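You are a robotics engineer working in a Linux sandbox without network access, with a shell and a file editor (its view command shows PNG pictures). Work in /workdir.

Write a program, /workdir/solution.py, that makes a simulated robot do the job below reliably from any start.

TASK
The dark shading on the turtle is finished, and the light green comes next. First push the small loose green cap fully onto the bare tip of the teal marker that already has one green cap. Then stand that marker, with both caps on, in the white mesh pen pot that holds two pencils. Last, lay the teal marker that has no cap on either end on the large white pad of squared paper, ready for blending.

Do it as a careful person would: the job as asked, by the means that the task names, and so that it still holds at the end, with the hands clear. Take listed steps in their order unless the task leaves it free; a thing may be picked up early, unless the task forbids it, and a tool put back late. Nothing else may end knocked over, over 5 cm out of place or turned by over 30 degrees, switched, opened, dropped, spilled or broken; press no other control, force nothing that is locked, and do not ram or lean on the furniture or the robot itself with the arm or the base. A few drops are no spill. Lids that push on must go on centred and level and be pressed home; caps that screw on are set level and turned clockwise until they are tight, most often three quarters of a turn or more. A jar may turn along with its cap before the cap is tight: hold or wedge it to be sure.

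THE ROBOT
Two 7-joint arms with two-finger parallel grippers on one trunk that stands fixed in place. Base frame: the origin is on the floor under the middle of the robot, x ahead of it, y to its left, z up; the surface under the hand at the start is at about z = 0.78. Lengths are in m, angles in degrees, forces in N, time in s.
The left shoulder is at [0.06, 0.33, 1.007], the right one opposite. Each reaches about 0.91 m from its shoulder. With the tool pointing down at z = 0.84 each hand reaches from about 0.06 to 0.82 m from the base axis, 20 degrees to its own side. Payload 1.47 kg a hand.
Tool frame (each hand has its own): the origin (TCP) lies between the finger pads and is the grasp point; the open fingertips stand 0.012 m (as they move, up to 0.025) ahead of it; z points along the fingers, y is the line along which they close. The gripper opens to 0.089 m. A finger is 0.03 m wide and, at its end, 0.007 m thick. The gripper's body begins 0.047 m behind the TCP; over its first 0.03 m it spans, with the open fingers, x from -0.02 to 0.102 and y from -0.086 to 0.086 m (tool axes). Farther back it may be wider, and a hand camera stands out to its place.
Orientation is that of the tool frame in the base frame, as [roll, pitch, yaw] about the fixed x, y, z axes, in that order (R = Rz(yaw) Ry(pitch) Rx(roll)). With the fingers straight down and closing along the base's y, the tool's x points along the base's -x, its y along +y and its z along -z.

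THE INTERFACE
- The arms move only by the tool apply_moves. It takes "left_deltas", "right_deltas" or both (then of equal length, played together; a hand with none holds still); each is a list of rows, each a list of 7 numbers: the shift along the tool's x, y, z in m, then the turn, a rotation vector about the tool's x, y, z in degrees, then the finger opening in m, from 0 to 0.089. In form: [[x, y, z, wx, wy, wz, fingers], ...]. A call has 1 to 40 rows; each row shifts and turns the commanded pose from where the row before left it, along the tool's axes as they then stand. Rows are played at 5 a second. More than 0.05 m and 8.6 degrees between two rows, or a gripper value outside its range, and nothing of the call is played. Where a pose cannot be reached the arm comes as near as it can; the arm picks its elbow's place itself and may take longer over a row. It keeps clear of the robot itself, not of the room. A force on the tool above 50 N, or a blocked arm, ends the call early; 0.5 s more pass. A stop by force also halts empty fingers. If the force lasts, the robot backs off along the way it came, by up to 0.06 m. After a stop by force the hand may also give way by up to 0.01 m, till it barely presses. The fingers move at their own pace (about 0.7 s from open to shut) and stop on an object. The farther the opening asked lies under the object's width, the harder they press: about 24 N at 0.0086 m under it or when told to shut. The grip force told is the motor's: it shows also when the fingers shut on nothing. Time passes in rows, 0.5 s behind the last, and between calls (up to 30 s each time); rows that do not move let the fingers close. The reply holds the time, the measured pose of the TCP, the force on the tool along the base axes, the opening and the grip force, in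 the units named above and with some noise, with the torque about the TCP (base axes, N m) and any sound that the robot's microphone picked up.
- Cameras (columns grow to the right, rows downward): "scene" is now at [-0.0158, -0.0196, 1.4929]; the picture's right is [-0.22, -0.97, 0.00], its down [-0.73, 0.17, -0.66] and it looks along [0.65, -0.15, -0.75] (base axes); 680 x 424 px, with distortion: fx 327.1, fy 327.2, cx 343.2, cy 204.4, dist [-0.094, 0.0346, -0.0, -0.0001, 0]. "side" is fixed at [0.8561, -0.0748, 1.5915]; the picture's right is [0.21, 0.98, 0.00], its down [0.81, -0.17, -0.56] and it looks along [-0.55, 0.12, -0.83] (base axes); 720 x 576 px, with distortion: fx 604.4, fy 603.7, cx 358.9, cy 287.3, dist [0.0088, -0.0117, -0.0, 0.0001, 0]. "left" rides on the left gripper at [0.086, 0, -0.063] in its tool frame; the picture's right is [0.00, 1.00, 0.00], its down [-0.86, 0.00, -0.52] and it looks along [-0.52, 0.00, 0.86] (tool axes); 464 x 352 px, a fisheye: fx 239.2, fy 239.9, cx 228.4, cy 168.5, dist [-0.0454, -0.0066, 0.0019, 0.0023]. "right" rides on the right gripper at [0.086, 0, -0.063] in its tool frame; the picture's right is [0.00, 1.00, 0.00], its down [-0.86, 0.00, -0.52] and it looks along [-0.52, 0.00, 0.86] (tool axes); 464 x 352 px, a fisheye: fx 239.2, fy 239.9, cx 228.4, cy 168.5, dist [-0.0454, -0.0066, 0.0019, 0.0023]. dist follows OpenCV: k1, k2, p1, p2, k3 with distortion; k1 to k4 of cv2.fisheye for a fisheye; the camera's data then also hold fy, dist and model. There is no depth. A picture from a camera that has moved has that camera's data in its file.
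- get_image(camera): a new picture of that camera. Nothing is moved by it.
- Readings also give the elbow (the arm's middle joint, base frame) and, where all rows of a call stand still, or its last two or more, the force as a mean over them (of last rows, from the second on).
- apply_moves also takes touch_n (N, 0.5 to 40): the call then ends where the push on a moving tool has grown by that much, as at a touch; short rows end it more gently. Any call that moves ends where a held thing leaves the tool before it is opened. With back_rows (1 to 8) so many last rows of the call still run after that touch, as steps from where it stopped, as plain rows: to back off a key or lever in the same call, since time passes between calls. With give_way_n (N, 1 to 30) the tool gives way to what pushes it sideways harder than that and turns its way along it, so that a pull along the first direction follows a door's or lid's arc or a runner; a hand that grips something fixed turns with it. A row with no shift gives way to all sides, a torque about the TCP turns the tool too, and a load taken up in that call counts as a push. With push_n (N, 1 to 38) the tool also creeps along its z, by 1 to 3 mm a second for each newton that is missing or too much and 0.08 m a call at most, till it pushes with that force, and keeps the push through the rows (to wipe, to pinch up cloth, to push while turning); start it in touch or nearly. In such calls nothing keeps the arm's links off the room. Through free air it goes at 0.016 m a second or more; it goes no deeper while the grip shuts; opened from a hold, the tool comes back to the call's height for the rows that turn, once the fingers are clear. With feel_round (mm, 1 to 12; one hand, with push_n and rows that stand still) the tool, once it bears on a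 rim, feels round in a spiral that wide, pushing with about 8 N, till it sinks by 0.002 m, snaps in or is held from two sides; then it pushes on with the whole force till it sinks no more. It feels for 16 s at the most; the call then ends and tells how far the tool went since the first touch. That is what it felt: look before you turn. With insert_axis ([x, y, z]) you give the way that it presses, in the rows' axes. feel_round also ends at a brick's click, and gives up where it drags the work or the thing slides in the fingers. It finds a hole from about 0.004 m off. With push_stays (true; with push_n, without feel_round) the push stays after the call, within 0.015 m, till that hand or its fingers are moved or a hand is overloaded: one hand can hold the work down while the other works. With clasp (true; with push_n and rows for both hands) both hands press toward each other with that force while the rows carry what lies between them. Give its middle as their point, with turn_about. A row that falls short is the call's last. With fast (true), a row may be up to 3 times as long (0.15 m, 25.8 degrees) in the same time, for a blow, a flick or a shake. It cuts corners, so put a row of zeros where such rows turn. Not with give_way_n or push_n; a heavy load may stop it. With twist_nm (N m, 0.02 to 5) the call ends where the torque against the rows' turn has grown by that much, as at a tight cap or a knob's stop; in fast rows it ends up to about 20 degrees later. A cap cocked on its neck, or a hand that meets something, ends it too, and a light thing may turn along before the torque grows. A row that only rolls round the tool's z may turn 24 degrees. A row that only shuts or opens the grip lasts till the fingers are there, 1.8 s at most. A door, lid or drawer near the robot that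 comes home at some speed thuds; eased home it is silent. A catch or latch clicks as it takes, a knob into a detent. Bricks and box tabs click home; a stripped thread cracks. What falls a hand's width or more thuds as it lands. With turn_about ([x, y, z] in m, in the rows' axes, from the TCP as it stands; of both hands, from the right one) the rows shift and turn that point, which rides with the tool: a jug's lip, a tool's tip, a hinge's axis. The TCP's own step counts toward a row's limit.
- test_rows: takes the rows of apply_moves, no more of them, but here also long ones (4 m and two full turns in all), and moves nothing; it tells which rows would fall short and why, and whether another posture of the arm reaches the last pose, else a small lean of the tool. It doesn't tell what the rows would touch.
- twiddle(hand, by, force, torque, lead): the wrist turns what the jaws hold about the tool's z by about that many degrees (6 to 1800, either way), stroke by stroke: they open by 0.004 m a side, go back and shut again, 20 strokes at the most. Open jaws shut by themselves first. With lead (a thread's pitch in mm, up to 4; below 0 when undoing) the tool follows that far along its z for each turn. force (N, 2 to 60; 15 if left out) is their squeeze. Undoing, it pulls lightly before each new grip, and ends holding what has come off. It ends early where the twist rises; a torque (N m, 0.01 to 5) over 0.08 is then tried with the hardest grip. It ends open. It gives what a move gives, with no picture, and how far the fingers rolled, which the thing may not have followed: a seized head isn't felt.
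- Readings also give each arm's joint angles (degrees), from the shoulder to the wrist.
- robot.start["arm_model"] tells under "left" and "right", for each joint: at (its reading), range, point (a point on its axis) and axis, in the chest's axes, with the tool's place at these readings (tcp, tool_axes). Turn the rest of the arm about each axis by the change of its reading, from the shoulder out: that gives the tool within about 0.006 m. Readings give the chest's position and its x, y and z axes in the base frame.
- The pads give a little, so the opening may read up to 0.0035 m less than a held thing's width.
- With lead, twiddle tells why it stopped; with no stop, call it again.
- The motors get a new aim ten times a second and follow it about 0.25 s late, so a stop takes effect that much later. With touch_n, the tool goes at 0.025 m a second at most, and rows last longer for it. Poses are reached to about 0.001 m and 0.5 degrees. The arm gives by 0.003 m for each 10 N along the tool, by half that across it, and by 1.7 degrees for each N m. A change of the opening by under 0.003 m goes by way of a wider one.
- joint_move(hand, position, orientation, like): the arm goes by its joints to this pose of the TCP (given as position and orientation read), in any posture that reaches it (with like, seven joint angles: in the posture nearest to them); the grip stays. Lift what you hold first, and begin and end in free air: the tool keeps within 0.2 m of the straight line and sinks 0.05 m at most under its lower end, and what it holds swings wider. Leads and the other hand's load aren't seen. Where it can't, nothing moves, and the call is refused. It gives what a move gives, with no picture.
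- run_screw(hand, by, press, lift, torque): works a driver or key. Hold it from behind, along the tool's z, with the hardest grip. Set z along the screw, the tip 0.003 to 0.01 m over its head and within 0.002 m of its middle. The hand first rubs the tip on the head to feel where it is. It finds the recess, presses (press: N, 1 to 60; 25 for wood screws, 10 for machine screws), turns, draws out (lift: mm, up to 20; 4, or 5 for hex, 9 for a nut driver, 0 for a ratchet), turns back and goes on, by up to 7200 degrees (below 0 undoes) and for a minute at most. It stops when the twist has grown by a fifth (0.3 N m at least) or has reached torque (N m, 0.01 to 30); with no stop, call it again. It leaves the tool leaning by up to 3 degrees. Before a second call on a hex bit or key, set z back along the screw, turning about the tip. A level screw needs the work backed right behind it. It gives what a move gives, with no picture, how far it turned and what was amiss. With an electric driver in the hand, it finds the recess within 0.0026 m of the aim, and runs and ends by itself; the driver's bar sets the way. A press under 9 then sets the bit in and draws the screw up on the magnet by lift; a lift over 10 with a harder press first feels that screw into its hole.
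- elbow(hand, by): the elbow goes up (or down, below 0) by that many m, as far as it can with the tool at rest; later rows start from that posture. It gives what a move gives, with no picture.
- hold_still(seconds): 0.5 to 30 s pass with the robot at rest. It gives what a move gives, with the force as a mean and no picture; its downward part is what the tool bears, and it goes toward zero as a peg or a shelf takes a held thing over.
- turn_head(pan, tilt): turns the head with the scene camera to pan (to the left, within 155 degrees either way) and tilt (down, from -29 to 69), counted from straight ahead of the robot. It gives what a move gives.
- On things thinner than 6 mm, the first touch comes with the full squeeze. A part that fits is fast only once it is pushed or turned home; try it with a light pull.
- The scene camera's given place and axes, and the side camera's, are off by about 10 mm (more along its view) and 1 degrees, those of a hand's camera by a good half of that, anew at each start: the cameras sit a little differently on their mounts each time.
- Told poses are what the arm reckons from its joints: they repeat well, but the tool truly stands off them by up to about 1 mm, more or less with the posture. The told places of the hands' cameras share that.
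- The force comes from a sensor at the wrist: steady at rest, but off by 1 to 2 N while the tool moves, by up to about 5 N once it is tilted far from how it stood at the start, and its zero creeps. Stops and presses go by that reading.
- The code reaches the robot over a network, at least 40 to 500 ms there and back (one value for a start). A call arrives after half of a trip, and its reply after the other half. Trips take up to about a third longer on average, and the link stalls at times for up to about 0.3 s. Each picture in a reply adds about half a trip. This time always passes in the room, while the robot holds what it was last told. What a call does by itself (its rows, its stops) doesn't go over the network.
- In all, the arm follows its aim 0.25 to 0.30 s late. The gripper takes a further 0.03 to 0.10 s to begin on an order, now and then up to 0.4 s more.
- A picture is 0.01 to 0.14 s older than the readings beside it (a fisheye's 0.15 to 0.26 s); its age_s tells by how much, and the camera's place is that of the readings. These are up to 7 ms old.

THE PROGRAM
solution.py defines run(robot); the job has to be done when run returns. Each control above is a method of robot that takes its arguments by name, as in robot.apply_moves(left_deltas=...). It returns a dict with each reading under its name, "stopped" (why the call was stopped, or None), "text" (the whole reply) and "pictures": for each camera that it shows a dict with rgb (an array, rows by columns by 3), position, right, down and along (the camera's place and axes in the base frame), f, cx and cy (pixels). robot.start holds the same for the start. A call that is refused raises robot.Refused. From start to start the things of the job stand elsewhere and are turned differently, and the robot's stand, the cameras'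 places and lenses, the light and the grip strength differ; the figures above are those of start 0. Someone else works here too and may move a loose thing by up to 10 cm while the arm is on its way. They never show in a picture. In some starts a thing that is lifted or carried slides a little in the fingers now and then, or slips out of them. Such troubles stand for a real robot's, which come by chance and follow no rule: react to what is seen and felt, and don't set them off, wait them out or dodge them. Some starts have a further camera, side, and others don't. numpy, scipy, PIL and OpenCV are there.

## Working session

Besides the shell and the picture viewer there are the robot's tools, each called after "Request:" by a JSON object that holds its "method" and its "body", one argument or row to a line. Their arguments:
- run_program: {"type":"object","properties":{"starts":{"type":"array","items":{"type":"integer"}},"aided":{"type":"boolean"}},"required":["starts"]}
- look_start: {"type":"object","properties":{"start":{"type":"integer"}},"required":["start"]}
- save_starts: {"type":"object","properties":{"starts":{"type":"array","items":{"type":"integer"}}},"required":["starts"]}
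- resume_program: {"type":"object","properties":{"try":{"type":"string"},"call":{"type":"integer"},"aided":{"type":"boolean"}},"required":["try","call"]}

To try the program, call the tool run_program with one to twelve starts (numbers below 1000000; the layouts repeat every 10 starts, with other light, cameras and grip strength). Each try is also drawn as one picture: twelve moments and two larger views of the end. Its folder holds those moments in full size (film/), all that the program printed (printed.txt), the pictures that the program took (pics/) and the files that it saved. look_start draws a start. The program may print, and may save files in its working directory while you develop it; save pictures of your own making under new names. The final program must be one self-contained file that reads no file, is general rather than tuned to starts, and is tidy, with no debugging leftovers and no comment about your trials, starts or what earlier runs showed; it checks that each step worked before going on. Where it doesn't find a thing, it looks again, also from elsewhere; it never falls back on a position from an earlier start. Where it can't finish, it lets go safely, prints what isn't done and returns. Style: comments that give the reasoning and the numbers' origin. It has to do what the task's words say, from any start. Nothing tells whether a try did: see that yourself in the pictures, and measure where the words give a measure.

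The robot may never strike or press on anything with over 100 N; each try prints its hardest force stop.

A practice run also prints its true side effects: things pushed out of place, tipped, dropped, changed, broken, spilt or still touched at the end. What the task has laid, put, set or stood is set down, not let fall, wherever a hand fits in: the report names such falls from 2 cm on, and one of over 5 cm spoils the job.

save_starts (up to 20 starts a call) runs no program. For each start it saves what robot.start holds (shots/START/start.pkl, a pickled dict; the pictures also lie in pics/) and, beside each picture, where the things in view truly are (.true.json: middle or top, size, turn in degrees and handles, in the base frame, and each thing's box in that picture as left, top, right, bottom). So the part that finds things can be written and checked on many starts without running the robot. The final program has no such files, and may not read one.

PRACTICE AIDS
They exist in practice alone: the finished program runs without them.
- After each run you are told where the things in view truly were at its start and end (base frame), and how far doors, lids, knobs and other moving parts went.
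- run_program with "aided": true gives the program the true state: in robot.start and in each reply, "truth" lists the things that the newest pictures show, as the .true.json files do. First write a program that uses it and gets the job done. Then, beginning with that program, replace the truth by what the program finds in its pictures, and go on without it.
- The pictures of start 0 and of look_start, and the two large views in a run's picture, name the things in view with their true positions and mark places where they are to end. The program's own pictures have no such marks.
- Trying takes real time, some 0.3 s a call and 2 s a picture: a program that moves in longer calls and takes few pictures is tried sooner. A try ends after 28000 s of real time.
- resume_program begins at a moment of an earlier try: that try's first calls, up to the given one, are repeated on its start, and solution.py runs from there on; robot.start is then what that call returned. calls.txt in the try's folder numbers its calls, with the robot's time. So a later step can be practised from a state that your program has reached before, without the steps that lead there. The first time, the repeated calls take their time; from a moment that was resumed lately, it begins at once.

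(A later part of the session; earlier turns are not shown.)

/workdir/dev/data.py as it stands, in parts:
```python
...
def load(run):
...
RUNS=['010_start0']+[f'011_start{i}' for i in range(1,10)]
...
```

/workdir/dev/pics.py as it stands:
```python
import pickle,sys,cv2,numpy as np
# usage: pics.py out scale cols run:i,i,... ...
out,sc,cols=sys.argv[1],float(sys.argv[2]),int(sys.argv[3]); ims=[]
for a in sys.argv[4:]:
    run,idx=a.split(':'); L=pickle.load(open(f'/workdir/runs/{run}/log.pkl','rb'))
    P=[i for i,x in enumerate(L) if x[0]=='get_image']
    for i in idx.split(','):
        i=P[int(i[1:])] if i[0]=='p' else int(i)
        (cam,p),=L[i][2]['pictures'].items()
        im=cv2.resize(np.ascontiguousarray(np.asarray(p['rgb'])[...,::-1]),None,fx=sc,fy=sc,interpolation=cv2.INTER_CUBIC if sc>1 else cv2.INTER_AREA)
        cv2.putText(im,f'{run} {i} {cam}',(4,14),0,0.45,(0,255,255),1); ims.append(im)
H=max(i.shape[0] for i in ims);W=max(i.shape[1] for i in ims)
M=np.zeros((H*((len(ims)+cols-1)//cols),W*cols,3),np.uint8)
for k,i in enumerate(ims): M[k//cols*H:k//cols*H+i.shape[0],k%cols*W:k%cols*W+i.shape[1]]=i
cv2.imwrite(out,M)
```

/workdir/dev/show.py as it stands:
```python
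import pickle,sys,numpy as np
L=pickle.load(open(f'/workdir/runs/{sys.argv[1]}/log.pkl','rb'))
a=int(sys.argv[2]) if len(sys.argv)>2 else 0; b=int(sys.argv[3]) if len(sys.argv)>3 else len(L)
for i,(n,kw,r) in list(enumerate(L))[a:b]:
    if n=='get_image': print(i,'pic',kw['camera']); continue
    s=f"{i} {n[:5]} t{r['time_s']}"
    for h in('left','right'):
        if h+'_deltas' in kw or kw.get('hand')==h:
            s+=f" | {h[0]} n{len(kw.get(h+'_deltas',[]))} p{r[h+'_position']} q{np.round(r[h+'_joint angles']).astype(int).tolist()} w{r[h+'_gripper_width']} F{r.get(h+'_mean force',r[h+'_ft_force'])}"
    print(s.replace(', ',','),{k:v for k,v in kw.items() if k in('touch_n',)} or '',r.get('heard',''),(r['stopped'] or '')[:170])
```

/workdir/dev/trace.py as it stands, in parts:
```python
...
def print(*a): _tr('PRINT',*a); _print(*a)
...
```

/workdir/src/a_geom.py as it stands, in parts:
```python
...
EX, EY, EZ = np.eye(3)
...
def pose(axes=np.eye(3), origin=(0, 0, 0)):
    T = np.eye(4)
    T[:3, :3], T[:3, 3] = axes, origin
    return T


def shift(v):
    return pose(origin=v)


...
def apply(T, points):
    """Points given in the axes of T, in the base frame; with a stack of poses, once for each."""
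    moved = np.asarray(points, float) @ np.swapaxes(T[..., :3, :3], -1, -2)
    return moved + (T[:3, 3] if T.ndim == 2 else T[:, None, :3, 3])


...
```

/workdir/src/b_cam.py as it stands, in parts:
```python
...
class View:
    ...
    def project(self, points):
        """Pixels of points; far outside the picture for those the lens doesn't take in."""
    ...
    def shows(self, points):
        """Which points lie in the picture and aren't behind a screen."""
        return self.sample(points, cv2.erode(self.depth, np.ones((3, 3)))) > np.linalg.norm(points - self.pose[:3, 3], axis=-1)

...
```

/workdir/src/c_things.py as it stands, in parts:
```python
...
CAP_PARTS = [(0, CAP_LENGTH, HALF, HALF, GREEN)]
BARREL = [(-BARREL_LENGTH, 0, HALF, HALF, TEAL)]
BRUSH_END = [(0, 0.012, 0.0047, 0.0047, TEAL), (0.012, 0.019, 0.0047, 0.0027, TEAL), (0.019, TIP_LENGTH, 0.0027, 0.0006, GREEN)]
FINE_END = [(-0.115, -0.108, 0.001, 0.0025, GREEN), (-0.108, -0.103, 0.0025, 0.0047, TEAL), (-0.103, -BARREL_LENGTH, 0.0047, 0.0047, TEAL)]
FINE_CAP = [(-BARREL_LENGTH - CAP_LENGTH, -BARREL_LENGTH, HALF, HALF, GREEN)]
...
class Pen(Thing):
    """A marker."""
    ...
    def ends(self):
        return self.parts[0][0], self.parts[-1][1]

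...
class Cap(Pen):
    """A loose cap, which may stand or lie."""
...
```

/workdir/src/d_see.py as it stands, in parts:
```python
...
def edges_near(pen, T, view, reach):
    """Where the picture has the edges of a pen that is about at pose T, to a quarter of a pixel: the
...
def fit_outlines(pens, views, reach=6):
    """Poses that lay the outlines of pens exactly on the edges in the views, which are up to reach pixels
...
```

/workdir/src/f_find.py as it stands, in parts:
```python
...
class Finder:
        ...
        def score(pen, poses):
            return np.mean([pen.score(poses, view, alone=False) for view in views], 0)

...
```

Request:
{"method": "run_program", "body": {
  "starts": [10],
  "aided": true
}}

```text
start 10: the program ran to its end; ended at 663 s after 283 calls; force stops 0; side effects: pen pot tipped; pen pot was pushed out of place; pencil green was pushed out of place; picture: runs/012_start10/film.png
truly, at the start (base frame, m): dark green marker middle [0.622, 0.178, 0.786], turned -126.0 degrees; pen pot top [0.315, -0.197, 0.784], turned -129.0 degrees; light green marker middle [0.36, 0.115, 0.786], turned 0.0 degrees; grid paper pad middle [0.543, -0.082, 0.782], turned 90.0 degrees; pencil middle [0.308, -0.213, 0.857], turned -129.0 degrees; pencil middle [0.3, -0.207, 0.857], turned -129.0 degrees; pen pot middle [0.315, -0.197, 0.829], turned -129.0 degrees; dark green brush tip cap middle [0.42, -0.08, 0.797], turned -90.0 degrees; dark green fine tip cap middle [0.559, 0.222, 0.787], turned 54.0 degrees; turtle card strip middle [0.549, -0.115, 0.784], its own corners [[0.638, -0.178, 0.784], [0.512, -0.012, 0.784], [0.459, -0.051, 0.784], [0.585, -0.218, 0.784]], 100% lying open; white card panel middle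 [0.548, -0.295, 0.78], its own corners [[0.48, -0.25, 0.78], [0.483, -0.345, 0.78], [0.616, -0.34, 0.78], [0.613, -0.245, 0.78]], 100% lying open; thanks stamp middle [0.645, 0.335, 0.789], turned -82.0 degrees; green card strip middle [0.54, -0.41, 0.78], its own corners [[0.488, -0.375, 0.78], [0.483, -0.435, 0.78], [0.592, -0.445, 0.78], [0.597, -0.385, 0.78]], 100% lying open; stamp scrubber middle [0.525, 0.44, 0.786], turned -88.0 degrees; turtle stamp middle [0.744, 0.071, 0.789], turned -40.0 degrees; square punch lever middle [0.754, -0.3, 0.833], turned to -0.0 degrees (shut 0.0, open 20.0)
truly, at the end (base frame, m): dark green marker middle [0.43, 0.228, 0.787], turned 175.0 degrees; pen pot top [0.316, -0.171, 0.819], turned 126.0 degrees; light green marker middle [0.36, 0.115, 0.786], turned 0.0 degrees; grid paper pad middle [0.543, -0.082, 0.782], turned 90.0 degrees; spray button middle [0.53, 0.575, 0.892], slid to -0.0 (shut 0.0, open 0.006); stamp cleaner spray middle [0.53, 0.575, 0.83], turned -90.0 degrees; dotted embossing plate middle [0.525, -0.575, 0.783], turned -88.0 degrees; gift box lid middle [0.525, 0.74, 0.816], turned -84.0 degrees; stamp scrubber middle [0.525, 0.44, 0.786], turned -88.0 degrees; gift box middle [0.525, 0.74, 0.8], turned -84.0 degrees; green card strip middle [0.54, -0.41, 0.78], its own corners [[0.488, -0.375, 0.78], [0.483, -0.435, 0.78], [0.592, -0.445, 0.78], [0.597, -0.385, 0.78]], 100% lying open; dark green brush tip cap middle [0.396, 0.261, 0.787], turned 46.0 degrees; star stamp middle [0.645, 0.505, 0.789], turned -70.0 degrees; small white card middle [0.66, -0.565, 0.78], its own corners [[0.625, -0.503, 0.78], [0.619, -0.623, 0.78], [0.695, -0.627, 0.78], [0.701, -0.507, 0.78]], 100% lying open
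truly, parts that move: square punch lever turns from 0 (shut) to 20 (open) degrees: -0 at the start, -0 to -0 on the way, -0 at the end; spray button slides from 0 (shut) to 6 (open) mm: -0 at the start, -0 to -0 on the way, -0 at the end; square punch ram slides from 0 (shut) to 8 (open) mm: -0 at the start, -0 to -0 on the way, -0 at the end; turtle stamp case lid turns from 0 (shut) to 178 (open) degrees: -0 at the start, -0 to -0 on the way, -0 at the end
While capping the marker: the fingers missed the marker with the green cap.
While capping the marker: the fingers missed the marker with the green cap.
While capping the marker: the fingers missed the marker with the green cap.
While capping the marker: the fingers missed the marker with the green cap.
While capping the marker: the fingers missed the marker with the green cap.
While capping the marker: the fingers missed the marker with the green cap.
While capping the marker: the cap didn't snap on.
While capping the marker: the cap didn't snap on.
While capping the marker: the loose cap slipped out of the fingers.
While standing it in the pot: the left hand didn't get where it should.
While standing it in the pot: there is no clear way for the left hand.
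While standing it in the pot: there is no clear way for the left hand.
While standing it in the pot: there is no clear way for the left hand.
While standing it in the pot: the fingers missed the marker with the green cap.
While standing it in the pot: the marker with the green cap slipped out of the fingers.
While standing it in the pot: the left hand didn't get where it should.
While standing it in the pot: the left hand didn't get where it should.
While standing it in the pot: the fingers missed the marker with the green cap.
While standing it in the pot: the left hand didn't get where it should.
While standing it in the pot: the left hand didn't get where it should.
While standing it in the pot: there is no clear way for the left hand.
Not done: standing it in the pot, laying the other marker on the pad.
```

```bash
cd /workdir && head -130 runs/012_start10/trace.txt | cut -c1-200
```

```text
2 t3 untangle left
4 t6 untangle right
5 t8 withdraw left
5 t8 withdraw right
6 t8 clue M [(0.52, 0.0), (0.26, 0.0)] ['[616.0,180.0]', '[365.0,91.0]'] true [608.0,188.0]
6 t8 clue B [(0.58, 0.0), (0.57, 0.0)] ['[364.0,93.0]', '[365.0,96.0]'] true [360.0,102.0]
6 t8 clue C [(0.93, 0.0), (0.76, 0.0)] ['[424.0,-91.0]', '[432.0,-92.0]'] true [420.0,-80.0]
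6 t8 clue pot [(0.62, 0.0)] ['[316.0,-208.0]'] true [315.0,-197.0]
6 t8 clue pad [(0.76, 0.0), (0.45, 0.0)] ['[547.0,-93.0]', '[548.0,-125.0]'] true [543.0,-82.0]
18 t25 ready 0.7794 cpu8.9
20 t34 sight pot True [(0.69,0.0)] [316.0,-197.0,828.0] err[0.8,0.0,-0.6] 0deg  
22 t37 sight B True [(0.6,-0.0),(0.59,0.0)] [360.0,100.0,784.0] err[0.4,-2.3,-2.6] 180deg  
23 t42 withdraw left
25 t44 sight C True [(0.95,0.0),(0.54,0.0)] [420.0,-80.0,797.0] err[0.1,-0.3,-0.5] 1deg  
27 t49 sight M True [(0.73,0.0),(0.27,0.0)] [608.0,189.0,781.0] err[0.7,0.9,-5.0] 0deg  
29 t55 sight M True [(0.93,0.26),(0.77,0.35)] [604.0,189.0,780.0] err[-3.9,0.8,-6.9] 1deg  
31 t61 feel left 3 True left 5.1  [0.1, 0.1, 0.0]
33 t63 PRINT While capping the marker: the fingers missed the marker with the green cap.
35 t68 sight M True [(0.8,0.0),(0.27,0.0)] [606.0,186.0,784.0] err[-2.0,-2.7,-2.9] 1deg  
37 t73 sight M True [(0.81,0.36),(0.76,0.38)] [604.0,190.0,779.0] err[-3.9,1.1,-7.5] 0deg  
39 t79 feel left 3 True left 6.0  [0.1, 0.0, 0.1]
41 t82 PRINT While capping the marker: the fingers missed the marker with the green cap.
43 t86 sight M True [(0.8,0.0),(0.27,0.0)] [606.0,186.0,785.0] err[-1.3,-2.6,-1.8] 1deg  
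45 t92 sight M True [(0.77,0.4),(0.77,0.4)] [604.0,189.0,780.0] err[-4.0,0.9,-6.9] 0deg  
47 t98 feel left 3 True left 5.5  [-0.1, -0.1, 0.2]
49 t100 PRINT While capping the marker: the fingers missed the marker with the green cap.
51 t104 sight M True [(0.81,0.0),(0.27,0.0)] [606.0,186.0,782.0] err[-2.0,-2.7,-4.0] 0deg  
53 t109 sight M True [(0.89,0.35),(0.89,0.35)] [604.0,189.0,780.0] err[-3.9,0.9,-6.3] 0deg  
55 t115 feel left 3 True left 4.5  [-0.3, 0.1, 0.1]
57 t117 PRINT While capping the marker: the fingers missed the marker with the green cap.
58 t123 withdraw left
59 t127 withdraw right
61 t132 sight M True [(0.76,-0.0),(0.27,0.0)] [608.0,190.0,781.0] err[0.3,1.1,-5.1] 0deg  
63 t137 sight M True [(0.92,0.32),(0.76,0.35)] [604.0,189.0,779.0] err[-3.4,0.8,-7.2] 0deg  
65 t143 feel left 3 True left 5.3  [-0.1, -0.1, 0.2]
67 t146 PRINT While capping the marker: the fingers missed the marker with the green cap.
69 t151 sight M True [(0.74,0.0),(0.27,0.0)] [608.0,188.0,784.0] err[0.7,-0.1,-3.0] 1deg  
71 t157 sight M True [(0.82,0.34),(0.76,0.35)] [604.0,189.0,780.0] err[-3.6,1.0,-6.5] 0deg  
73 t163 feel left 3 True left 4.9  [-0.5, 0.1, 0.2]
75 t166 PRINT While capping the marker: the fingers missed the marker with the green cap.
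77 t169 sight M True [(0.76,0.0),(0.27,0.0)] [607.0,189.0,782.0] err[-0.6,0.4,-4.1] 1deg  
79 t178 sight M True [(0.75,0.35),(0.27,0.12)] [608.0,186.0,782.0] err[0.6,-2.4,-5.0] 0deg  
81 t185 feel left 3 True left 3.3  [0.3, -0.2, -0.1]
84 t188 fingers left 0 0.0136
87 t194 sight C True [(0.96,0.45),(0.52,0.23)] [420.0,-80.0,797.0] err[0.2,0.1,-0.1] 1deg  
89 t201 feel right 3 False left 0.7  [-0.2, 0.3, 0.2]
91 t203 fingers right 0 0.0136
92 t205 meeting left ('[500.0,-80.0,929.0]', [0.0, -0.71, 0.71]) cpu0.8
98 t217 hold  M slid[2.7,-0.1,-5.2] -1.4d err[-0.6,-0.3,1.0] 0deg C slid[-0.3,0.3,-0.9] -0.3d err[0.7,-1.6,0.7] 1deg | miss[6.9,-0.3,62.9] 1.0d
101 t219 hold  M slid[0.2,0.4,-0.1] -0.5d err[-0.1,-0.0,0.8] 1deg C slid[-1.4,-0.5,1.9] -1.3d err[-1.2,0.0,-0.8] 1deg | miss[0.1,-3.5,34.3] 1.6d
104 t220 hold  M slid[-0.4,0.1,0.8] -0.3d err[-0.0,-1.0,0.4] 1deg C slid[-1.5,0.6,1.8] 2.2d err[-2.0,0.9,-2.8] 2deg | miss[0.2,-0.2,31.8] 2.2d
107 t222 hold  M slid[-0.2,-0.4,-0.4] -0.4d err[-0.4,-0.9,0.8] 1deg C slid[0.4,-0.2,0.8] -1.4d err[-2.3,1.7,-2.5] 1deg | miss[0.8,-0.3,34.2] 1.4d
110 t224 hold  M slid[0.5,0.2,-0.1] 0.5d err[-0.3,-0.4,0.6] 1deg C slid[0.2,-0.1,-1.2] -0.1d err[-1.8,0.9,-2.6] 0deg | miss[-0.4,0.6,36.6] 0.9d
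111 t228 feel right 4 True left 9.9 gap [-0.1,-0.8,8.2] [-0.5, -0.9, 1.2]
112 t232 PRINT While capping the marker: the cap didn't snap on.
112 t232 meeting left ('[500.0,20.0,929.0]', [0.0, -0.71, 0.71]) cpu0.8
113 t237 withdraw left
119 t247 hold  M slid[0.8,-0.1,0.4] -2.7d err[-0.2,-0.0,1.8] 0deg C slid[1.1,0.3,1.8] -4.2d err[-1.4,1.8,-3.0] 4deg | miss[5.5,-0.6,58.2] 4.7d
122 t249 hold  M slid[0.0,0.2,0.3] -0.9d err[-0.2,-0.4,1.4] 1deg C slid[1.5,-0.3,2.1] 0.7d err[0.1,3.9,-4.9] 1deg | miss[-0.6,1.3,33.1] 2.1d
125 t251 hold  M slid[-0.3,-0.4,0.6] 0.4d err[-0.7,-0.9,0.4] 0deg C slid[-0.8,0.3,-1.8] -1.1d err[-0.6,1.9,-3.7] 3deg | miss[-0.1,-0.2,36.4] 1.8d
128 t252 hold  M slid[-0.1,0.2,0.7] 0.2d err[-0.5,-1.4,-0.0] 0deg C slid[-0.1,-0.1,-0.5] -0.4d err[-0.5,1.6,-3.7] 2deg | miss[-1.2,-1.1,35.1] 0.5d
131 t254 hold  M slid[0.2,-0.1,-0.2] 0.1d err[-0.5,-1.1,0.1] 1deg C slid[-0.5,-0.4,0.6] 2.7d err[-1.2,2.8,-3.5] 1deg | miss[-0.9,1.2,34.6] 2.7d
134 t256 hold  M slid[-0.0,0.1,-0.7] -0.3d err[-0.6,-0.7,0.6] 0deg C slid[-0.1,0.5,-0.4] -0.5d err[-1.4,2.0,-3.3] 2deg | miss[2.0,-1.1,35.0] 0.8d
137 t257 hold  M slid[-0.2,-0.1,0.7] 0.3d err[-0.5,-1.3,0.2] 0deg C slid[-0.3,0.1,-0.3] -0.1d err[-1.7,1.2,-3.2] 1deg | miss[-1.0,-0.1,35.7] 0.6d
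139 t262 feel right 4 True left 15.3 gap [0.8,-0.3,12.3] [-0.4, -0.1, 0.3]
140 t266 PRINT While capping the marker: the cap didn't snap on.
141 t270 withdraw right
144 t284 feel left 2.5 True left 14.6 gap [-432.5,62.3,-69.7] [0.1, -0.1, 0.5]
145 t286 fingers left 0.025 0.0244
147 t294 withdraw left
149 t303 feel right 2.5 True left 6.4  [0.0, 0.2, 0.6]
150 t304 fingers right 0.025 0.0244
151 t306 withdraw left
153 t318 withdraw right
155 t324 sight M True [(0.9,0.0),(0.34,0.0)] [440.0,-19.0,791.0] err[0.6,0.5,1.7] 1deg  
157 t330 feel right 3 False left 0.5  [0.0, 0.0, 0.1]
159 t332 fingers right 0 0.0136
161 t338 withdraw right
163 t343 sight C True [(0.97,-0.0),(0.61,0.0)] [442.0,96.0,796.0] err[-0.6,-1.1,-1.2] 1deg  
165 t349 feel left 3 False left 1.6  [0.2, 0.0, -0.2]
167 t351 fingers left 0 0.0136
168 t352 meeting right ('[500.0,100.0,929.0]', [0.0, 0.87, 0.5]) cpu0.7
169 t357 !! thud, thud stopped in row 15 (left hand): the held thing left the tool; the commanded pose is now the 
169 t357 PRINT While capping the marker: the loose cap slipped out of the fingers.
171 t362 sight C True [(0.96,0.0),(0.37,-0.0)] [491.0,242.0,785.0] err[-0.6,1.2,-2.1] 179deg unclear 
173 t366 sight C True [(0.97,0.48),(0.5,0.04)] [492.0,241.0,785.0] err[-0.1,-0.4,-1.8] 179deg unclear 
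175 t371 sight C True [(0.96,0.46),(0.35,0.04)] [495.0,242.0,784.0] err[3.2,0.8,-2.6] 1deg unclear 
177 t379 sight C True [(0.96,0.47),(0.96,0.45)] [492.0,241.0,784.0] err[-0.4,-0.5,-3.0] 0deg  
179 t386 feel left 3 False left 1.4  [-0.6, 0.5, 2.5]
181 t388 fingers left 0 0.0136
182 t390 meeting right ('[420.0,-80.0,889.0]', [-0.48, 0.84, 0.26]) cpu0.8
188 t402 hold  M slid[0.9,0.1,2.0] -5.1d err[1.2,-1.0,0.7] 1deg C slid[1.6,-0.1,-4.6] 4.4d err[2.3,-1.0,-0.0] 83deg | miss[5.6,-6.0,58.9] 6.8d
191 t404 hold  M slid[-0.1,-0.1,-0.1] -0.5d err[1.4,-0.7,0.8] 1deg C slid[-0.6,-0.3,0.9] -1.2d err[0.4,-1.0,-1.0] 85deg | miss[0.5,1.6,35.4] 1.5d
194 t406 hold  M slid[0.1,0.1,-0.2] 0.5d err[1.4,-1.0,1.0] 1deg C slid[-0.7,0.1,0.8] 2.6d err[0.6,-1.3,0.1] 81deg | miss[0.3,-1.2,35.7] 2.9d
197 t408 hold  M slid[-0.0,0.1,0.3] -0.3d err[1.3,-0.8,0.6] 1deg C slid[0.8,-0.2,-1.0] -3.1d err[1.2,-0.5,-0.4] 87deg | miss[0.1,0.9,34.2] 3.6d
200 t409 hold  M slid[-0.2,0.0,-0.1] 0.3d err[1.2,-0.9,0.9] 1deg C slid[0.2,-0.0,-0.7] -1.5d err[1.0,-1.0,-0.7] 84deg | miss[-0.5,-0.0,34.8] 1.2d
201 t415 feel left 4 False left 1.9 gap [0.4,-0.3,-0.6] [-2.0, 3.1, 1.0]
202 t417 !! snap  
202 t417 feel left 12 True left 12.5 gap [0.6,-0.5,-1.3] [-1.2, 0.6, 0.5]
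203 t418 fingers right 0.025 0.0244
206 t420 hold  M slid[-1.7,0.1,-0.5] -1.4d err[0.7,-0.3,0.2] 0deg
207 t428 withdraw right
208 t432 !!   out of reach, approached as far as the arm can: row 16 (row 16: the arm would meet the other arm; short by 0.008 m and 4.0 degrees)
right_position: [0.301, -0.5
208 t432 PRINT While standing it in the pot: the left hand didn't get where it should.
209 t433 !!   out of reach, approached as far as the arm can: row 1 (row 1: the arm would meet the other arm; short by 0.027 m and 0.0 degrees)
right_position: [0.301, -0.580
210 t438 untangle left
210 t438 withdraw right
210 t438 PRINT While standing it in the pot: there is no clear way for the left hand.
210 t438 withdraw right
210 t438 PRINT While standing it in the pot: there is no clear way for the left hand.
210 t438 withdraw right
210 t438 PRINT While standing it in the pot: there is no clear way for the left hand.
212 t450 feel left 2.5 True left 11.3  [-0.1, -0.1, 0.0]
213 t452 fingers left 0.025 0.0248
215 t462 withdraw left
215 t462 withdraw right
217 t467 sight M True [(0.76,0.0),(0.75,0.0)] [439.0,101.0,779.0] err[10.2,24.5,-7.8] 49deg  
219 t473 feel left 3 True left 5.0  [-0.2, 0.1, 0.4]
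221 t475 PRINT While standing it in the pot: the fingers missed the marker with the green cap.
223 t480 sight M True [(0.75,-0.0),(0.75,0.0)] [441.0,101.0,782.0] err[12.6,25.1,-5.4] 49deg  
225 t485 sight M True [(0.7,0.37),(0.67,0.37)] [439.0,99.0,781.0] err[10.1,22.5,-6.2] 50deg  
227 t491 feel left 3 True left 4.0  [-0.4, 0.4, 0.5]
230 t494 fingers left 0 0.0136
231 t496 PRINT While standing it in the pot: the marker with the green cap slipped out of the fingers.
233 t500 sight M True [(0.75,0.0),(0.74,0.0)] [439.0,126.0,782.0] err[12.1,25.7,-4.9] 50deg  
235 t506 sight M True [(0.48,0.36),(0.46,0.36)] [437.0,122.0,782.0] err[9.7,21.4,-4.9] 130deg  
237 t512 feel left 3 True left 4.3  [-0.3, 0.7, 0.7]
240 t515 fingers left 0 0.0132
```

View /workdir/runs/012_start10/film.png

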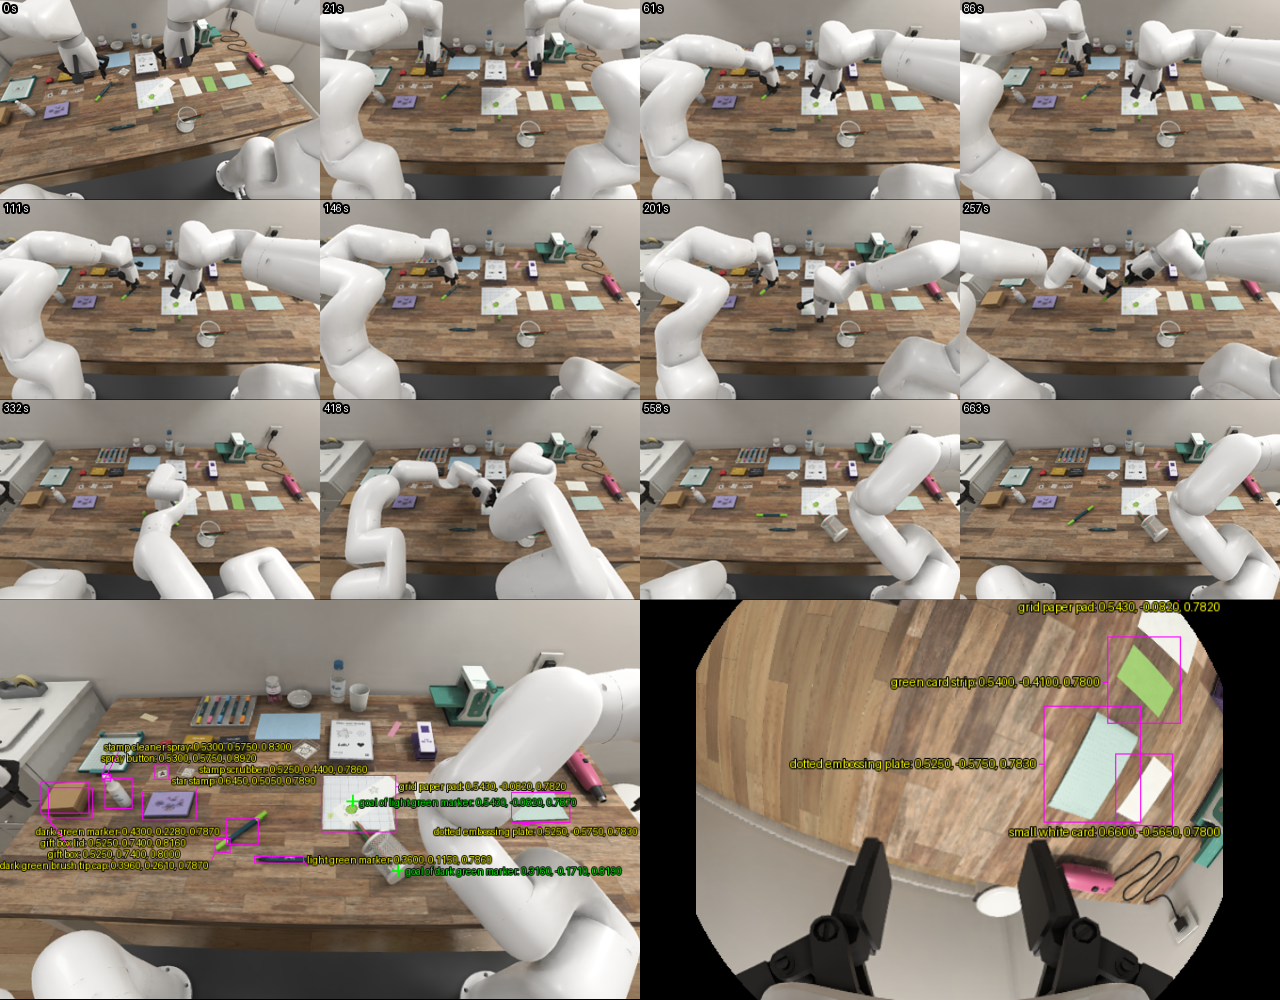

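```bash
cd /workdir && tail -n +131 runs/012_start10/trace.txt | cut -c1-170 | head -50; python dev/show.py 012_start10 140 283 | grep -v pic | sed 's/ w0.[0-9]* F\[[^]]*\]//g' | cut -c1-120 | awk '$0 !~ /n3 p/' | head -75
```

```text
241 t516 withdraw right
242 t523 !!   out of reach, approached as far as the arm can: row 30 (row 30: the arm would meet the other arm; short by 0.015 m and 6.0 degrees)
right_position: [0.3009, -0.
242 t523 PRINT While standing it in the pot: the left hand didn't get where it should.
243 t524 !!   out of reach, approached as far as the arm can: row 1 (row 1: the arm would meet the other arm; short by 0.03 m and 0.0 degrees)
right_position: [0.301, -0.5802
244 t529 untangle left
244 t529 withdraw right
245 t537 !!   out of reach, approached as far as the arm can: row 33 (row 33: the arm would meet the other arm; short by 0.016 m and 7.0 degrees)
right_position: [0.301, -0.5
245 t537 PRINT While standing it in the pot: the left hand didn't get where it should.
247 t549 feel left 2.5 True left 5.6  [-0.4, 0.3, 0.6]
248 t551 fingers left 0.025 0.0244
250 t557 withdraw left
250 t557 withdraw right
252 t560 untangle left
252 t560 withdraw right
255 t570 sight M True [(0.58,0.0),(0.3,0.0)] [440.0,166.0,780.0] err[11.3,28.3,-6.6] 130deg  
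255 t570 withdraw right
258 t582 sight M True [(0.48,0.24),(0.49,0.22)] [439.0,159.0,781.0] err[10.4,21.8,-5.6] 130deg  
260 t588 feel left 3 True left 4.5  [-0.4, 0.1, 0.8]
262 t590 PRINT While standing it in the pot: the fingers missed the marker with the green cap.
264 t595 sight M True [(0.76,0.0),(0.76,0.0)] [442.0,164.0,782.0] err[13.3,26.0,-5.0] 50deg  
266 t600 sight M True [(0.53,0.35),(0.51,0.35)] [439.0,160.0,783.0] err[10.3,22.8,-3.8] 130deg  
268 t607 feel left 3 True left 1.0  [-0.5, 0.3, 0.7]
271 t610 fingers left 0 0.0136
272 t611 withdraw right
273 t619 !!   out of reach, approached as far as the arm can: row 34 (row 34: the arm would meet the other arm; short by 0.015 m and 5.0 degrees)
right_position: [0.301, -0.5
273 t619 PRINT While standing it in the pot: the left hand didn't get where it should.
274 t620 !!   out of reach, approached as far as the arm can: row 1 (row 1: the arm would meet the other arm; short by 0.012 m and 0.0 degrees)
right_position: [0.301, -0.580
275 t624 untangle left
275 t624 withdraw right
276 t632 !!   out of reach, approached as far as the arm can: row 33 (row 33: the arm would meet the other arm; short by 0.018 m and 7.0 degrees)
right_position: [0.301, -0.5
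276 t632 PRINT While standing it in the pot: the left hand didn't get where it should.
277 t632 !!   out of reach, approached as far as the arm can: row 1 (row 1: the arm would meet the other arm; short by 0.032 m and 0.0 degrees)
right_position: [0.301, -0.580
278 t638 untangle left
278 t638 withdraw right
278 t638 PRINT While standing it in the pot: there is no clear way for the left hand.
280 t650 feel left 2.5 True left 7.5  [-0.5, 0.1, 0.3]
281 t652 fingers left 0.025 0.0244
283 t662 withdraw left
283 t662 withdraw right
283 t662 withdraw left
283 t662 withdraw right
283 t662 PRINT Not done: standing it in the pot, laying the other marker on the pad.
140 apply t265.6 | r n13 p[0.501,-0.0502,1.0081] q[-32,-4,51,123,54,54,-10]   
141 apply t269.8 | r n16 p[0.42,-0.4197,0.9088] q[-53,-18,38,142,14,54,-26]   
142 apply t278.4 | l n40 p[0.4606,0.0034,0.8517] q[26,18,10,115,10,48,-69]   
143 apply t280.9 | l n10 p[0.4528,-0.0073,0.8375] q[28,19,12,116,1,46,-97]   
144 apply t284.3 | l n21 p[0.453,-0.0074,0.8143] q[28,22,12,116,1,43,-97] {'touch_n': 2.5}  stopped in row 14 (left hand
146 apply t287.6 | l n7 p[0.4577,-0.0028,0.8845] q[26,15,13,112,2,54,-98]   
147 apply t293.8 | l n26 p[0.2999,0.5796,1.0495] q[-1,-33,-34,128,-18,81,-138]   
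148 apply t298.6 | r n21 p[0.4408,0.1004,0.8551] q[-84,-43,121,98,37,62,71]   
149 apply t302.6 | r n21 p[0.4418,0.0997,0.8238] q[-85,-46,123,99,40,58,70] {'touch_n': 2.5}  stopped in row 17 (right h
151 apply t306.0 | r n7 p[0.4385,0.1028,0.894] q[-82,-41,118,95,35,67,72]   
152 apply t314.6 | r n40 p[0.3311,-0.424,1.0337] q[-76,-50,41,134,24,90,158]   
153 apply t317.8 | r n13 p[0.2991,-0.5799,1.0498] q[-123,-53,50,125,38,94,166]   
154 apply t323.7 | r n26 p[0.4523,-0.011,0.8842] q[-73,-74,82,110,72,92,130]   
156 apply t325.5 | r n4 p[0.45,-0.0099,0.8477] q[-73,-76,85,112,75,89,130]   
157 apply t330.1 | r n20 p[0.4499,-0.0097,0.8118] q[-73,-79,89,114,79,86,129] {'touch_n': 3}  
160 apply t333.6 | r n6 p[0.4498,-0.0096,0.8557] q[-73,-75,85,112,75,90,130]   
161 apply t337.6 | r n16 p[0.4185,-0.4203,0.8686] q[-100,-64,76,140,62,79,59]   
162 apply t342.8 | l n23 p[0.4409,0.0994,0.8889] q[7,1,25,129,-1,50,-13]   
164 apply t344.4 | l n4 p[0.4432,0.0963,0.8554] q[7,6,24,131,-4,44,-14]   
165 apply t349.0 | l n20 p[0.4418,0.095,0.8216] q[8,10,24,132,-6,39,-11] {'touch_n': 3}  
168 apply t352.5 | l n6 p[0.4409,0.095,0.8657] q[7,4,25,130,-3,46,-14]   
169 apply t357.3 | l n15 p[0.5001,0.1896,0.9805] q[-16,2,9,127,62,76,-38]  thud, thud stopped in row 15 (left hand): the
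170 apply t362.0 | l n20 p[0.5014,0.1655,0.9904] q[0,-1,20,114,0,67,-40]   
172 apply t365.7 | l n14 p[0.4422,0.2543,0.9935] q[-8,-29,17,143,11,50,2]   
174 apply t370.9 | l n21 p[0.4273,0.2477,0.9979] q[24,-31,-10,145,-7,51,-132]   
176 apply t379.3 | l n36 p[0.4875,0.2292,0.8752] q[-6,1,21,132,-8,46,84]   
178 apply t381.2 | l n4 p[0.487,0.2291,0.8414] q[-6,5,21,134,-10,41,88]   
179 apply t385.8 | l n20 p[0.4891,0.2326,0.8066] q[-5,10,19,135,-14,35,90] {'touch_n': 3}  
182 apply t389.5 | l n6 p[0.4873,0.2295,0.8493] q[-6,4,20,134,-9,42,86]   
183 apply t396.9 | l n30 p[0.3988,0.0026,0.9107] q[-22,60,52,95,30,92,-20]   
184 apply t399.9 | r n12 p[0.4527,-0.1378,0.8923] q[-80,-53,83,124,64,87,37]   
186 apply t402.5 | l n4 p[0.3979,0.0032,0.9116] q[-22,60,52,95,30,92,-21] | r n4 p[0.4389,-0.1125,0.8999] q[-76,-54,81,1
189 apply t404.5 | l n5 p[0.4077,-0.022,0.9111] q[-14,66,50,84,29,98,-12]   
201 apply t414.8 | l n22 p[0.4247,-0.0514,0.8983] q[-10,68,50,79,30,94,-12] {'touch_n': 4}  
202 apply t416.8 | l n12 p[0.4275,-0.0575,0.8964] q[-9,69,50,78,30,94,-12] {'touch_n': 12} snap stopped in row 7 (left h
204 apply t420.1 | r n7 p[0.4491,-0.1338,0.9678] q[-77,-51,74,118,57,94,42]   
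207 apply t428.5 | r n37 p[0.301,-0.5804,1.0489] q[-136,-65,51,123,47,104,156]   
208 apply t432.3 | l n18 p[0.3183,-0.1605,1.0406] q[-10,33,56,109,64,73,50]   
209 apply t433.1 | l n6 p[0.3185,-0.1605,1.0407] q[-10,33,56,109,64,73,50]   
210 joint t438.3 | l n0 p[0.3802,0.4502,1.1502] q[32,-32,-35,109,-18,98,-111]   
211 apply t446.4 | l n34 p[0.4421,0.0302,0.8341] q[36,15,3,121,-7,47,134]   
212 apply t450.2 | l n22 p[0.4408,0.0299,0.8073] q[36,18,3,121,-7,44,135] {'touch_n': 2.5}  stopped in row 16 (left hand
214 apply t453.5 | l n7 p[0.4404,0.0234,0.8767] q[37,12,4,117,-5,54,134]   
215 apply t461.9 | l n39 p[0.2999,0.5807,1.0501] q[49,-72,-50,122,-50,110,-105]   
216 apply t466.9 | l n21 p[0.4399,0.1839,0.8777] q[96,-36,-79,141,-30,46,-51]   
218 apply t468.8 | l n4 p[0.4391,0.1756,0.8373] q[104,-33,-90,143,-31,37,-51]   
219 apply t472.8 | l n20 p[0.4389,0.1678,0.808] q[113,-32,-99,144,-34,32,-50] {'touch_n': 3}  stopped in row 17 (left ha
221 apply t475.3 | l n4 p[0.4389,0.1844,0.8714] q[96,-34,-80,142,-29,44,-52]   
222 apply t479.6 | l n18 p[0.4357,0.0994,0.9897] q[118,-33,-73,118,-32,75,-93]   
224 apply t484.8 | l n18 p[0.4415,0.2081,0.8654] q[90,-47,-86,144,-27,40,-64]   
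226 apply t486.8 | l n4 p[0.4376,0.1876,0.8367] q[96,-45,-92,147,-29,32,-62]   
227 apply t490.9 | l n20 p[0.4383,0.1725,0.8091] q[104,-44,-100,147,-30,26,-62] {'touch_n': 3}  stopped in row 18 (left 
231 apply t495.6 | l n6 p[0.4381,0.1916,0.8488] q[94,-46,-90,146,-28,35,-63]   
232 apply t499.8 | l n18 p[0.4363,0.1174,0.9904] q[114,-34,-70,120,-33,76,-94]   
234 apply t505.6 | l n20 p[0.4366,0.2515,0.8527] q[82,-61,-94,145,-24,42,-79]   
236 apply t507.5 | l n4 p[0.4352,0.2229,0.8302] q[87,-60,-98,147,-26,34,-78]   
237 apply t511.8 | l n20 p[0.4359,0.2015,0.8084] q[94,-59,-104,148,-28,28,-77] {'touch_n': 3}  stopped in row 19 (left h
241 apply t516.4 | l n6 p[0.4348,0.2295,0.8409] q[85,-60,-96,147,-25,37,-78]   
242 apply t523.1 | l n32 p[0.3007,-0.1428,1.0459] q[72,-13,-11,134,40,23,115]   
243 apply t523.9 | l n5 p[0.3006,-0.1426,1.05] q[72,-13,-11,133,39,24,116]   
244 joint t529.4 | l n0 p[0.3799,0.4502,1.1499] q[32,-32,-35,109,-18,98,-111]   
245 apply t536.7 | l n35 p[0.2995,-0.1402,1.0533] q[8,-19,46,130,61,39,102]   
246 apply t545.0 | l n37 p[0.4383,0.2413,0.8421] q[1,5,-10,141,57,60,-140]   
247 apply t549.4 | l n22 p[0.4399,0.2394,0.8094] q[1,10,-9,140,61,57,-145] {'touch_n': 2.5}  stopped in row 19 (left han
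249 apply t552.7 | l n7 p[0.44,0.2897,0.8582] q[-3,4,-13,138,51,65,-140]   
250 apply t557.1 | l n19 p[0.3011,0.5808,1.0501] q[-19,-28,-22,128,-10,79,-146]   
251 apply t558.1 | l n2 p[0.3012,0.5807,1.05] q[-19,-28,-22,128,-10,79,-146]   
252 joint t559.6 | l n0 p[0.2998,0.58,1.05] q[17,-42,-45,126,-28,87,-128]   
253 apply t568.7 | l n40 p[0.4393,0.0338,0.8538] q[41,38,14,87,-33,96,154]   
254 apply t569.7 | l n2 p[0.4396,0.0335,0.8544] q[41,38,14,87,-33,96,154]   
256 apply t578.8 | l n40 p[0.44,0.2555,0.9791] q[-32,-1,23,120,33,87,-87]   
257 apply t581.8 | l n12 p[0.4404,0.292,0.8521] q[-32,5,16,138,48,63,-139]   
259 apply t583.7 | l n4 p[0.4378,0.261,0.8303] q[-30,7,19,141,53,57,-140]   
260 apply t587.7 | l n20 p[0.4401,0.2384,0.8087] q[-32,11,26,141,56,51,-141] {'touch_n': 3}  stopped in row 17 (left han
262 apply t590.2 | l n4 p[0.4387,0.2861,0.8542] q[-36,4,21,139,49,62,-138]   
```

```bash
cd /workdir && python dev/pics.py v/m.png 1.5 2 012_start10:109,110,136,137
```

```text
(no output)
```

View /workdir/v/m.png

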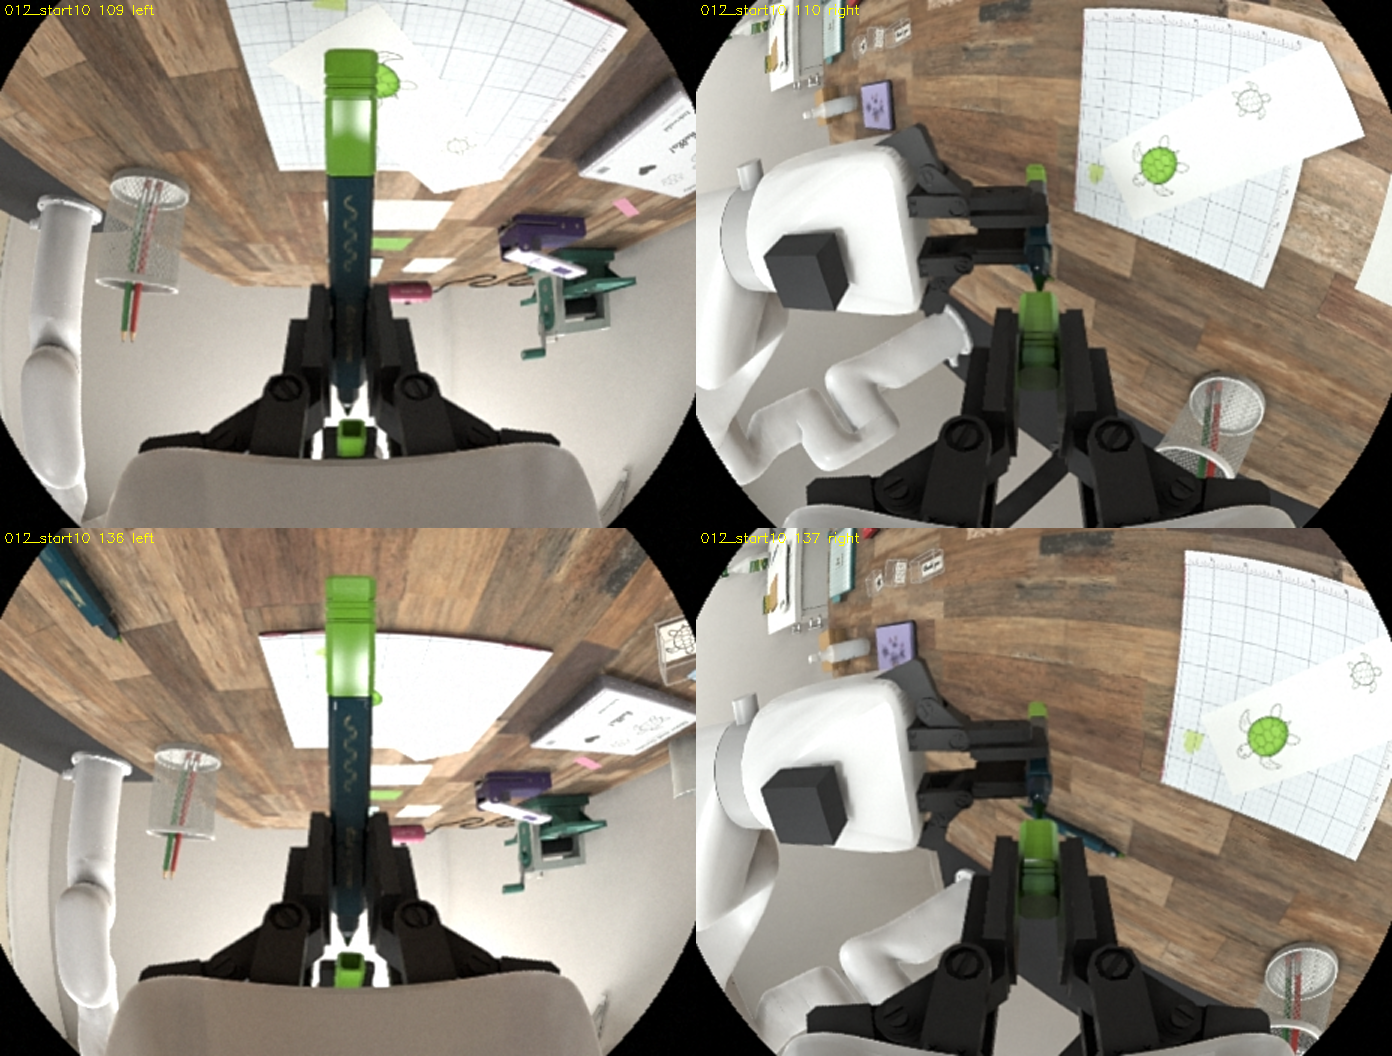

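```bash
cd /workdir/dev && python - <<'E'
import pickle,numpy as np
L=pickle.load(open('/workdir/runs/012_start10/log.pkl','rb'))
last=None
for i,(n,kw,r) in enumerate(L):
    for t in r.get('truth') or []:
        if t['name']=='pen pot' and 'centre' in t and (t['centre'],t['tilt'])!=last: last=(t['centre'],t['tilt']); print(i,last)
E
cat > t21.py <<'E'
from data import *
from multiprocessing import Pool
def mk(k,capped=False):
    return Cap('C') if k=='C' else Pen(k,{'M':FINE_CAP+BARREL+(CAP_PARTS if capped else BRUSH_END),'B':FINE_END+BARREL+BRUSH_END}[k])
def job(run):
    out=[]
    for s in load(run):
        if s.cam not in s.tool: continue
        v=s.view
        for k in 'MBC':
            if k not in s.true or k in s.held or s.capped and k!='B': continue
            T=s.true[k].copy(); pen=mk(k); c=apply(T,pen.middle); d=np.linalg.norm(c-v.pose[:3,3])
            if d>0.36 or abs(c[2]-(0.7975 if k=='C' else 0.7865))>0.002: continue
            pen.pose=T
            if v.shows(apply(T,np.outer(pen.ends,EZ))).mean()<0.9: continue
            P,=fit_outlines([(pen,shift(c),[0.002,0.002,1e-5,1e-5,1e-5,0.03 if k!='C' else 0.1])],[v],5)
            if pen.score(P[None],v)[0]<0.5: continue
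            pts,px,nm=edges_near(pen,P,v,4)
            r=np.sum((px-v.project(apply(P,pts)))*nm,1); scale=d/240*1e3
            def part(m,name):
                if m.sum()>1: out.append((k,name,d,np.median(r[m]),np.median(r[m])*scale))
            z=pts[:,2]
            part(z==pen.ends[0],'low end'); part(z==pen.ends[1],'high end')
            if k=='C': part((z>0)&(z<0.035),'sides')
            else:
                part((z>-0.088)&(z<-0.001),'barrel'); part((z>0.001)&(z<0.012),'neck'); part((z>0.012)&(z<0.018),'cone');  part((z>0.0195)&(z<0.028),'nib'); part(z==0.019,'nib seam')
                if k=='M': part(z==-0.089,'seam'); part((z>-0.123)&(z<-0.09),'cap sides')
    return out
with Pool(2) as p: R=sum(p.map(job,RUNS+['012_start10']),[])
for key in sorted({r[:2] for r in R}):
    X=np.array([r[2:] for r in R if r[:2]==key]); s=f'{key} '
    for lo,hi in((0,0.15),(0.15,0.22),(0.22,0.4)):
        Y=X[(X[:,0]>lo)&(X[:,0]<=hi)]
        if len(Y): s+=f' | n{len(Y)} px {np.median(Y[:,1]):.2f}±{np.std(Y[:,1]):.2f} mm {np.median(Y[:,2]):.2f}'
    print(s)
E
python t21.py
```

```text
0 ([0.315, -0.197, 0.829], 0)
211 ([0.353, -0.144, 0.819], 90)
('B', 'barrel')  | n6 px 0.31±0.23 mm 0.16 | n10 px 0.25±0.42 mm 0.18 | n33 px 0.00±0.12 mm 0.00
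('B', 'cone')  | n6 px -0.06±0.42 mm -0.03 | n10 px 0.00±0.35 mm 0.00 | n33 px -0.12±0.30 mm -0.15
('B', 'high end')  | n6 px 0.25±0.92 mm 0.13 | n9 px 0.00±0.60 mm 0.00 | n33 px -1.25±1.07 mm -1.27
('B', 'low end')  | n1 px 0.00±0.00 mm 0.00 | n8 px 0.00±0.97 mm 0.00 | n29 px -0.25±0.90 mm -0.29
('B', 'neck')  | n6 px 0.69±0.90 mm 0.34 | n10 px 0.19±0.42 mm 0.14 | n33 px 0.12±0.43 mm 0.17
('B', 'nib')  | n5 px 0.50±0.23 mm 0.26 | n9 px 0.37±0.24 mm 0.28 | n33 px 0.37±0.23 mm 0.43
('B', 'nib seam')  | n6 px 0.25±1.11 mm 0.13 | n10 px 0.00±0.81 mm 0.00 | n33 px 0.00±1.02 mm 0.00
('C', 'high end')  | n11 px 0.00±1.33 mm 0.00 | n6 px 0.12±0.29 mm 0.09 | n7 px 0.00±0.42 mm 0.00
('C', 'low end')  | n11 px 0.00±0.88 mm 0.00 | n11 px 0.00±0.71 mm 0.00 | n7 px 0.00±0.41 mm 0.00
('C', 'sides')  | n11 px 0.50±0.38 mm 0.26 | n11 px 0.25±0.45 mm 0.19 | n7 px 0.50±0.36 mm 0.58
('M', 'barrel')  | n9 px 0.25±1.11 mm 0.13 | n17 px 0.00±0.21 mm 0.00 | n21 px -0.50±0.38 mm -0.60
('M', 'cap sides')  | n9 px 1.00±0.28 mm 0.51 | n17 px 0.50±0.34 mm 0.36 | n21 px -0.12±0.40 mm -0.14
('M', 'cone')  | n8 px 0.19±0.39 mm 0.09 | n17 px -0.37±0.87 mm -0.29 | n21 px -0.50±0.40 mm -0.73
('M', 'high end')  | n8 px 1.00±0.57 mm 0.49 | n14 px -0.62±0.41 mm -0.47 | n7 px -1.00±1.10 mm -1.26
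('M', 'low end')  | n8 px 0.50±1.22 mm 0.23 | n13 px -0.75±0.90 mm -0.58 | n21 px -0.50±0.90 mm -0.60
('M', 'neck')  | n9 px 1.12±1.13 mm 0.57 | n17 px 0.25±0.37 mm 0.18 | n20 px 0.06±0.34 mm 0.07
('M', 'nib')  | n7 px 0.50±0.13 mm 0.26 | n17 px 0.12±0.60 mm 0.09 | n14 px -0.12±0.28 mm -0.15
('M', 'nib seam')  | n8 px 0.06±0.90 mm 0.03 | n15 px 0.50±1.09 mm 0.36 | n21 px -0.25±1.27 mm -0.37
('M', 'seam')  | n9 px 0.50±1.58 mm 0.28 | n13 px 0.25±0.87 mm 0.20 | n21 px 0.00±0.42 mm 0.00
```

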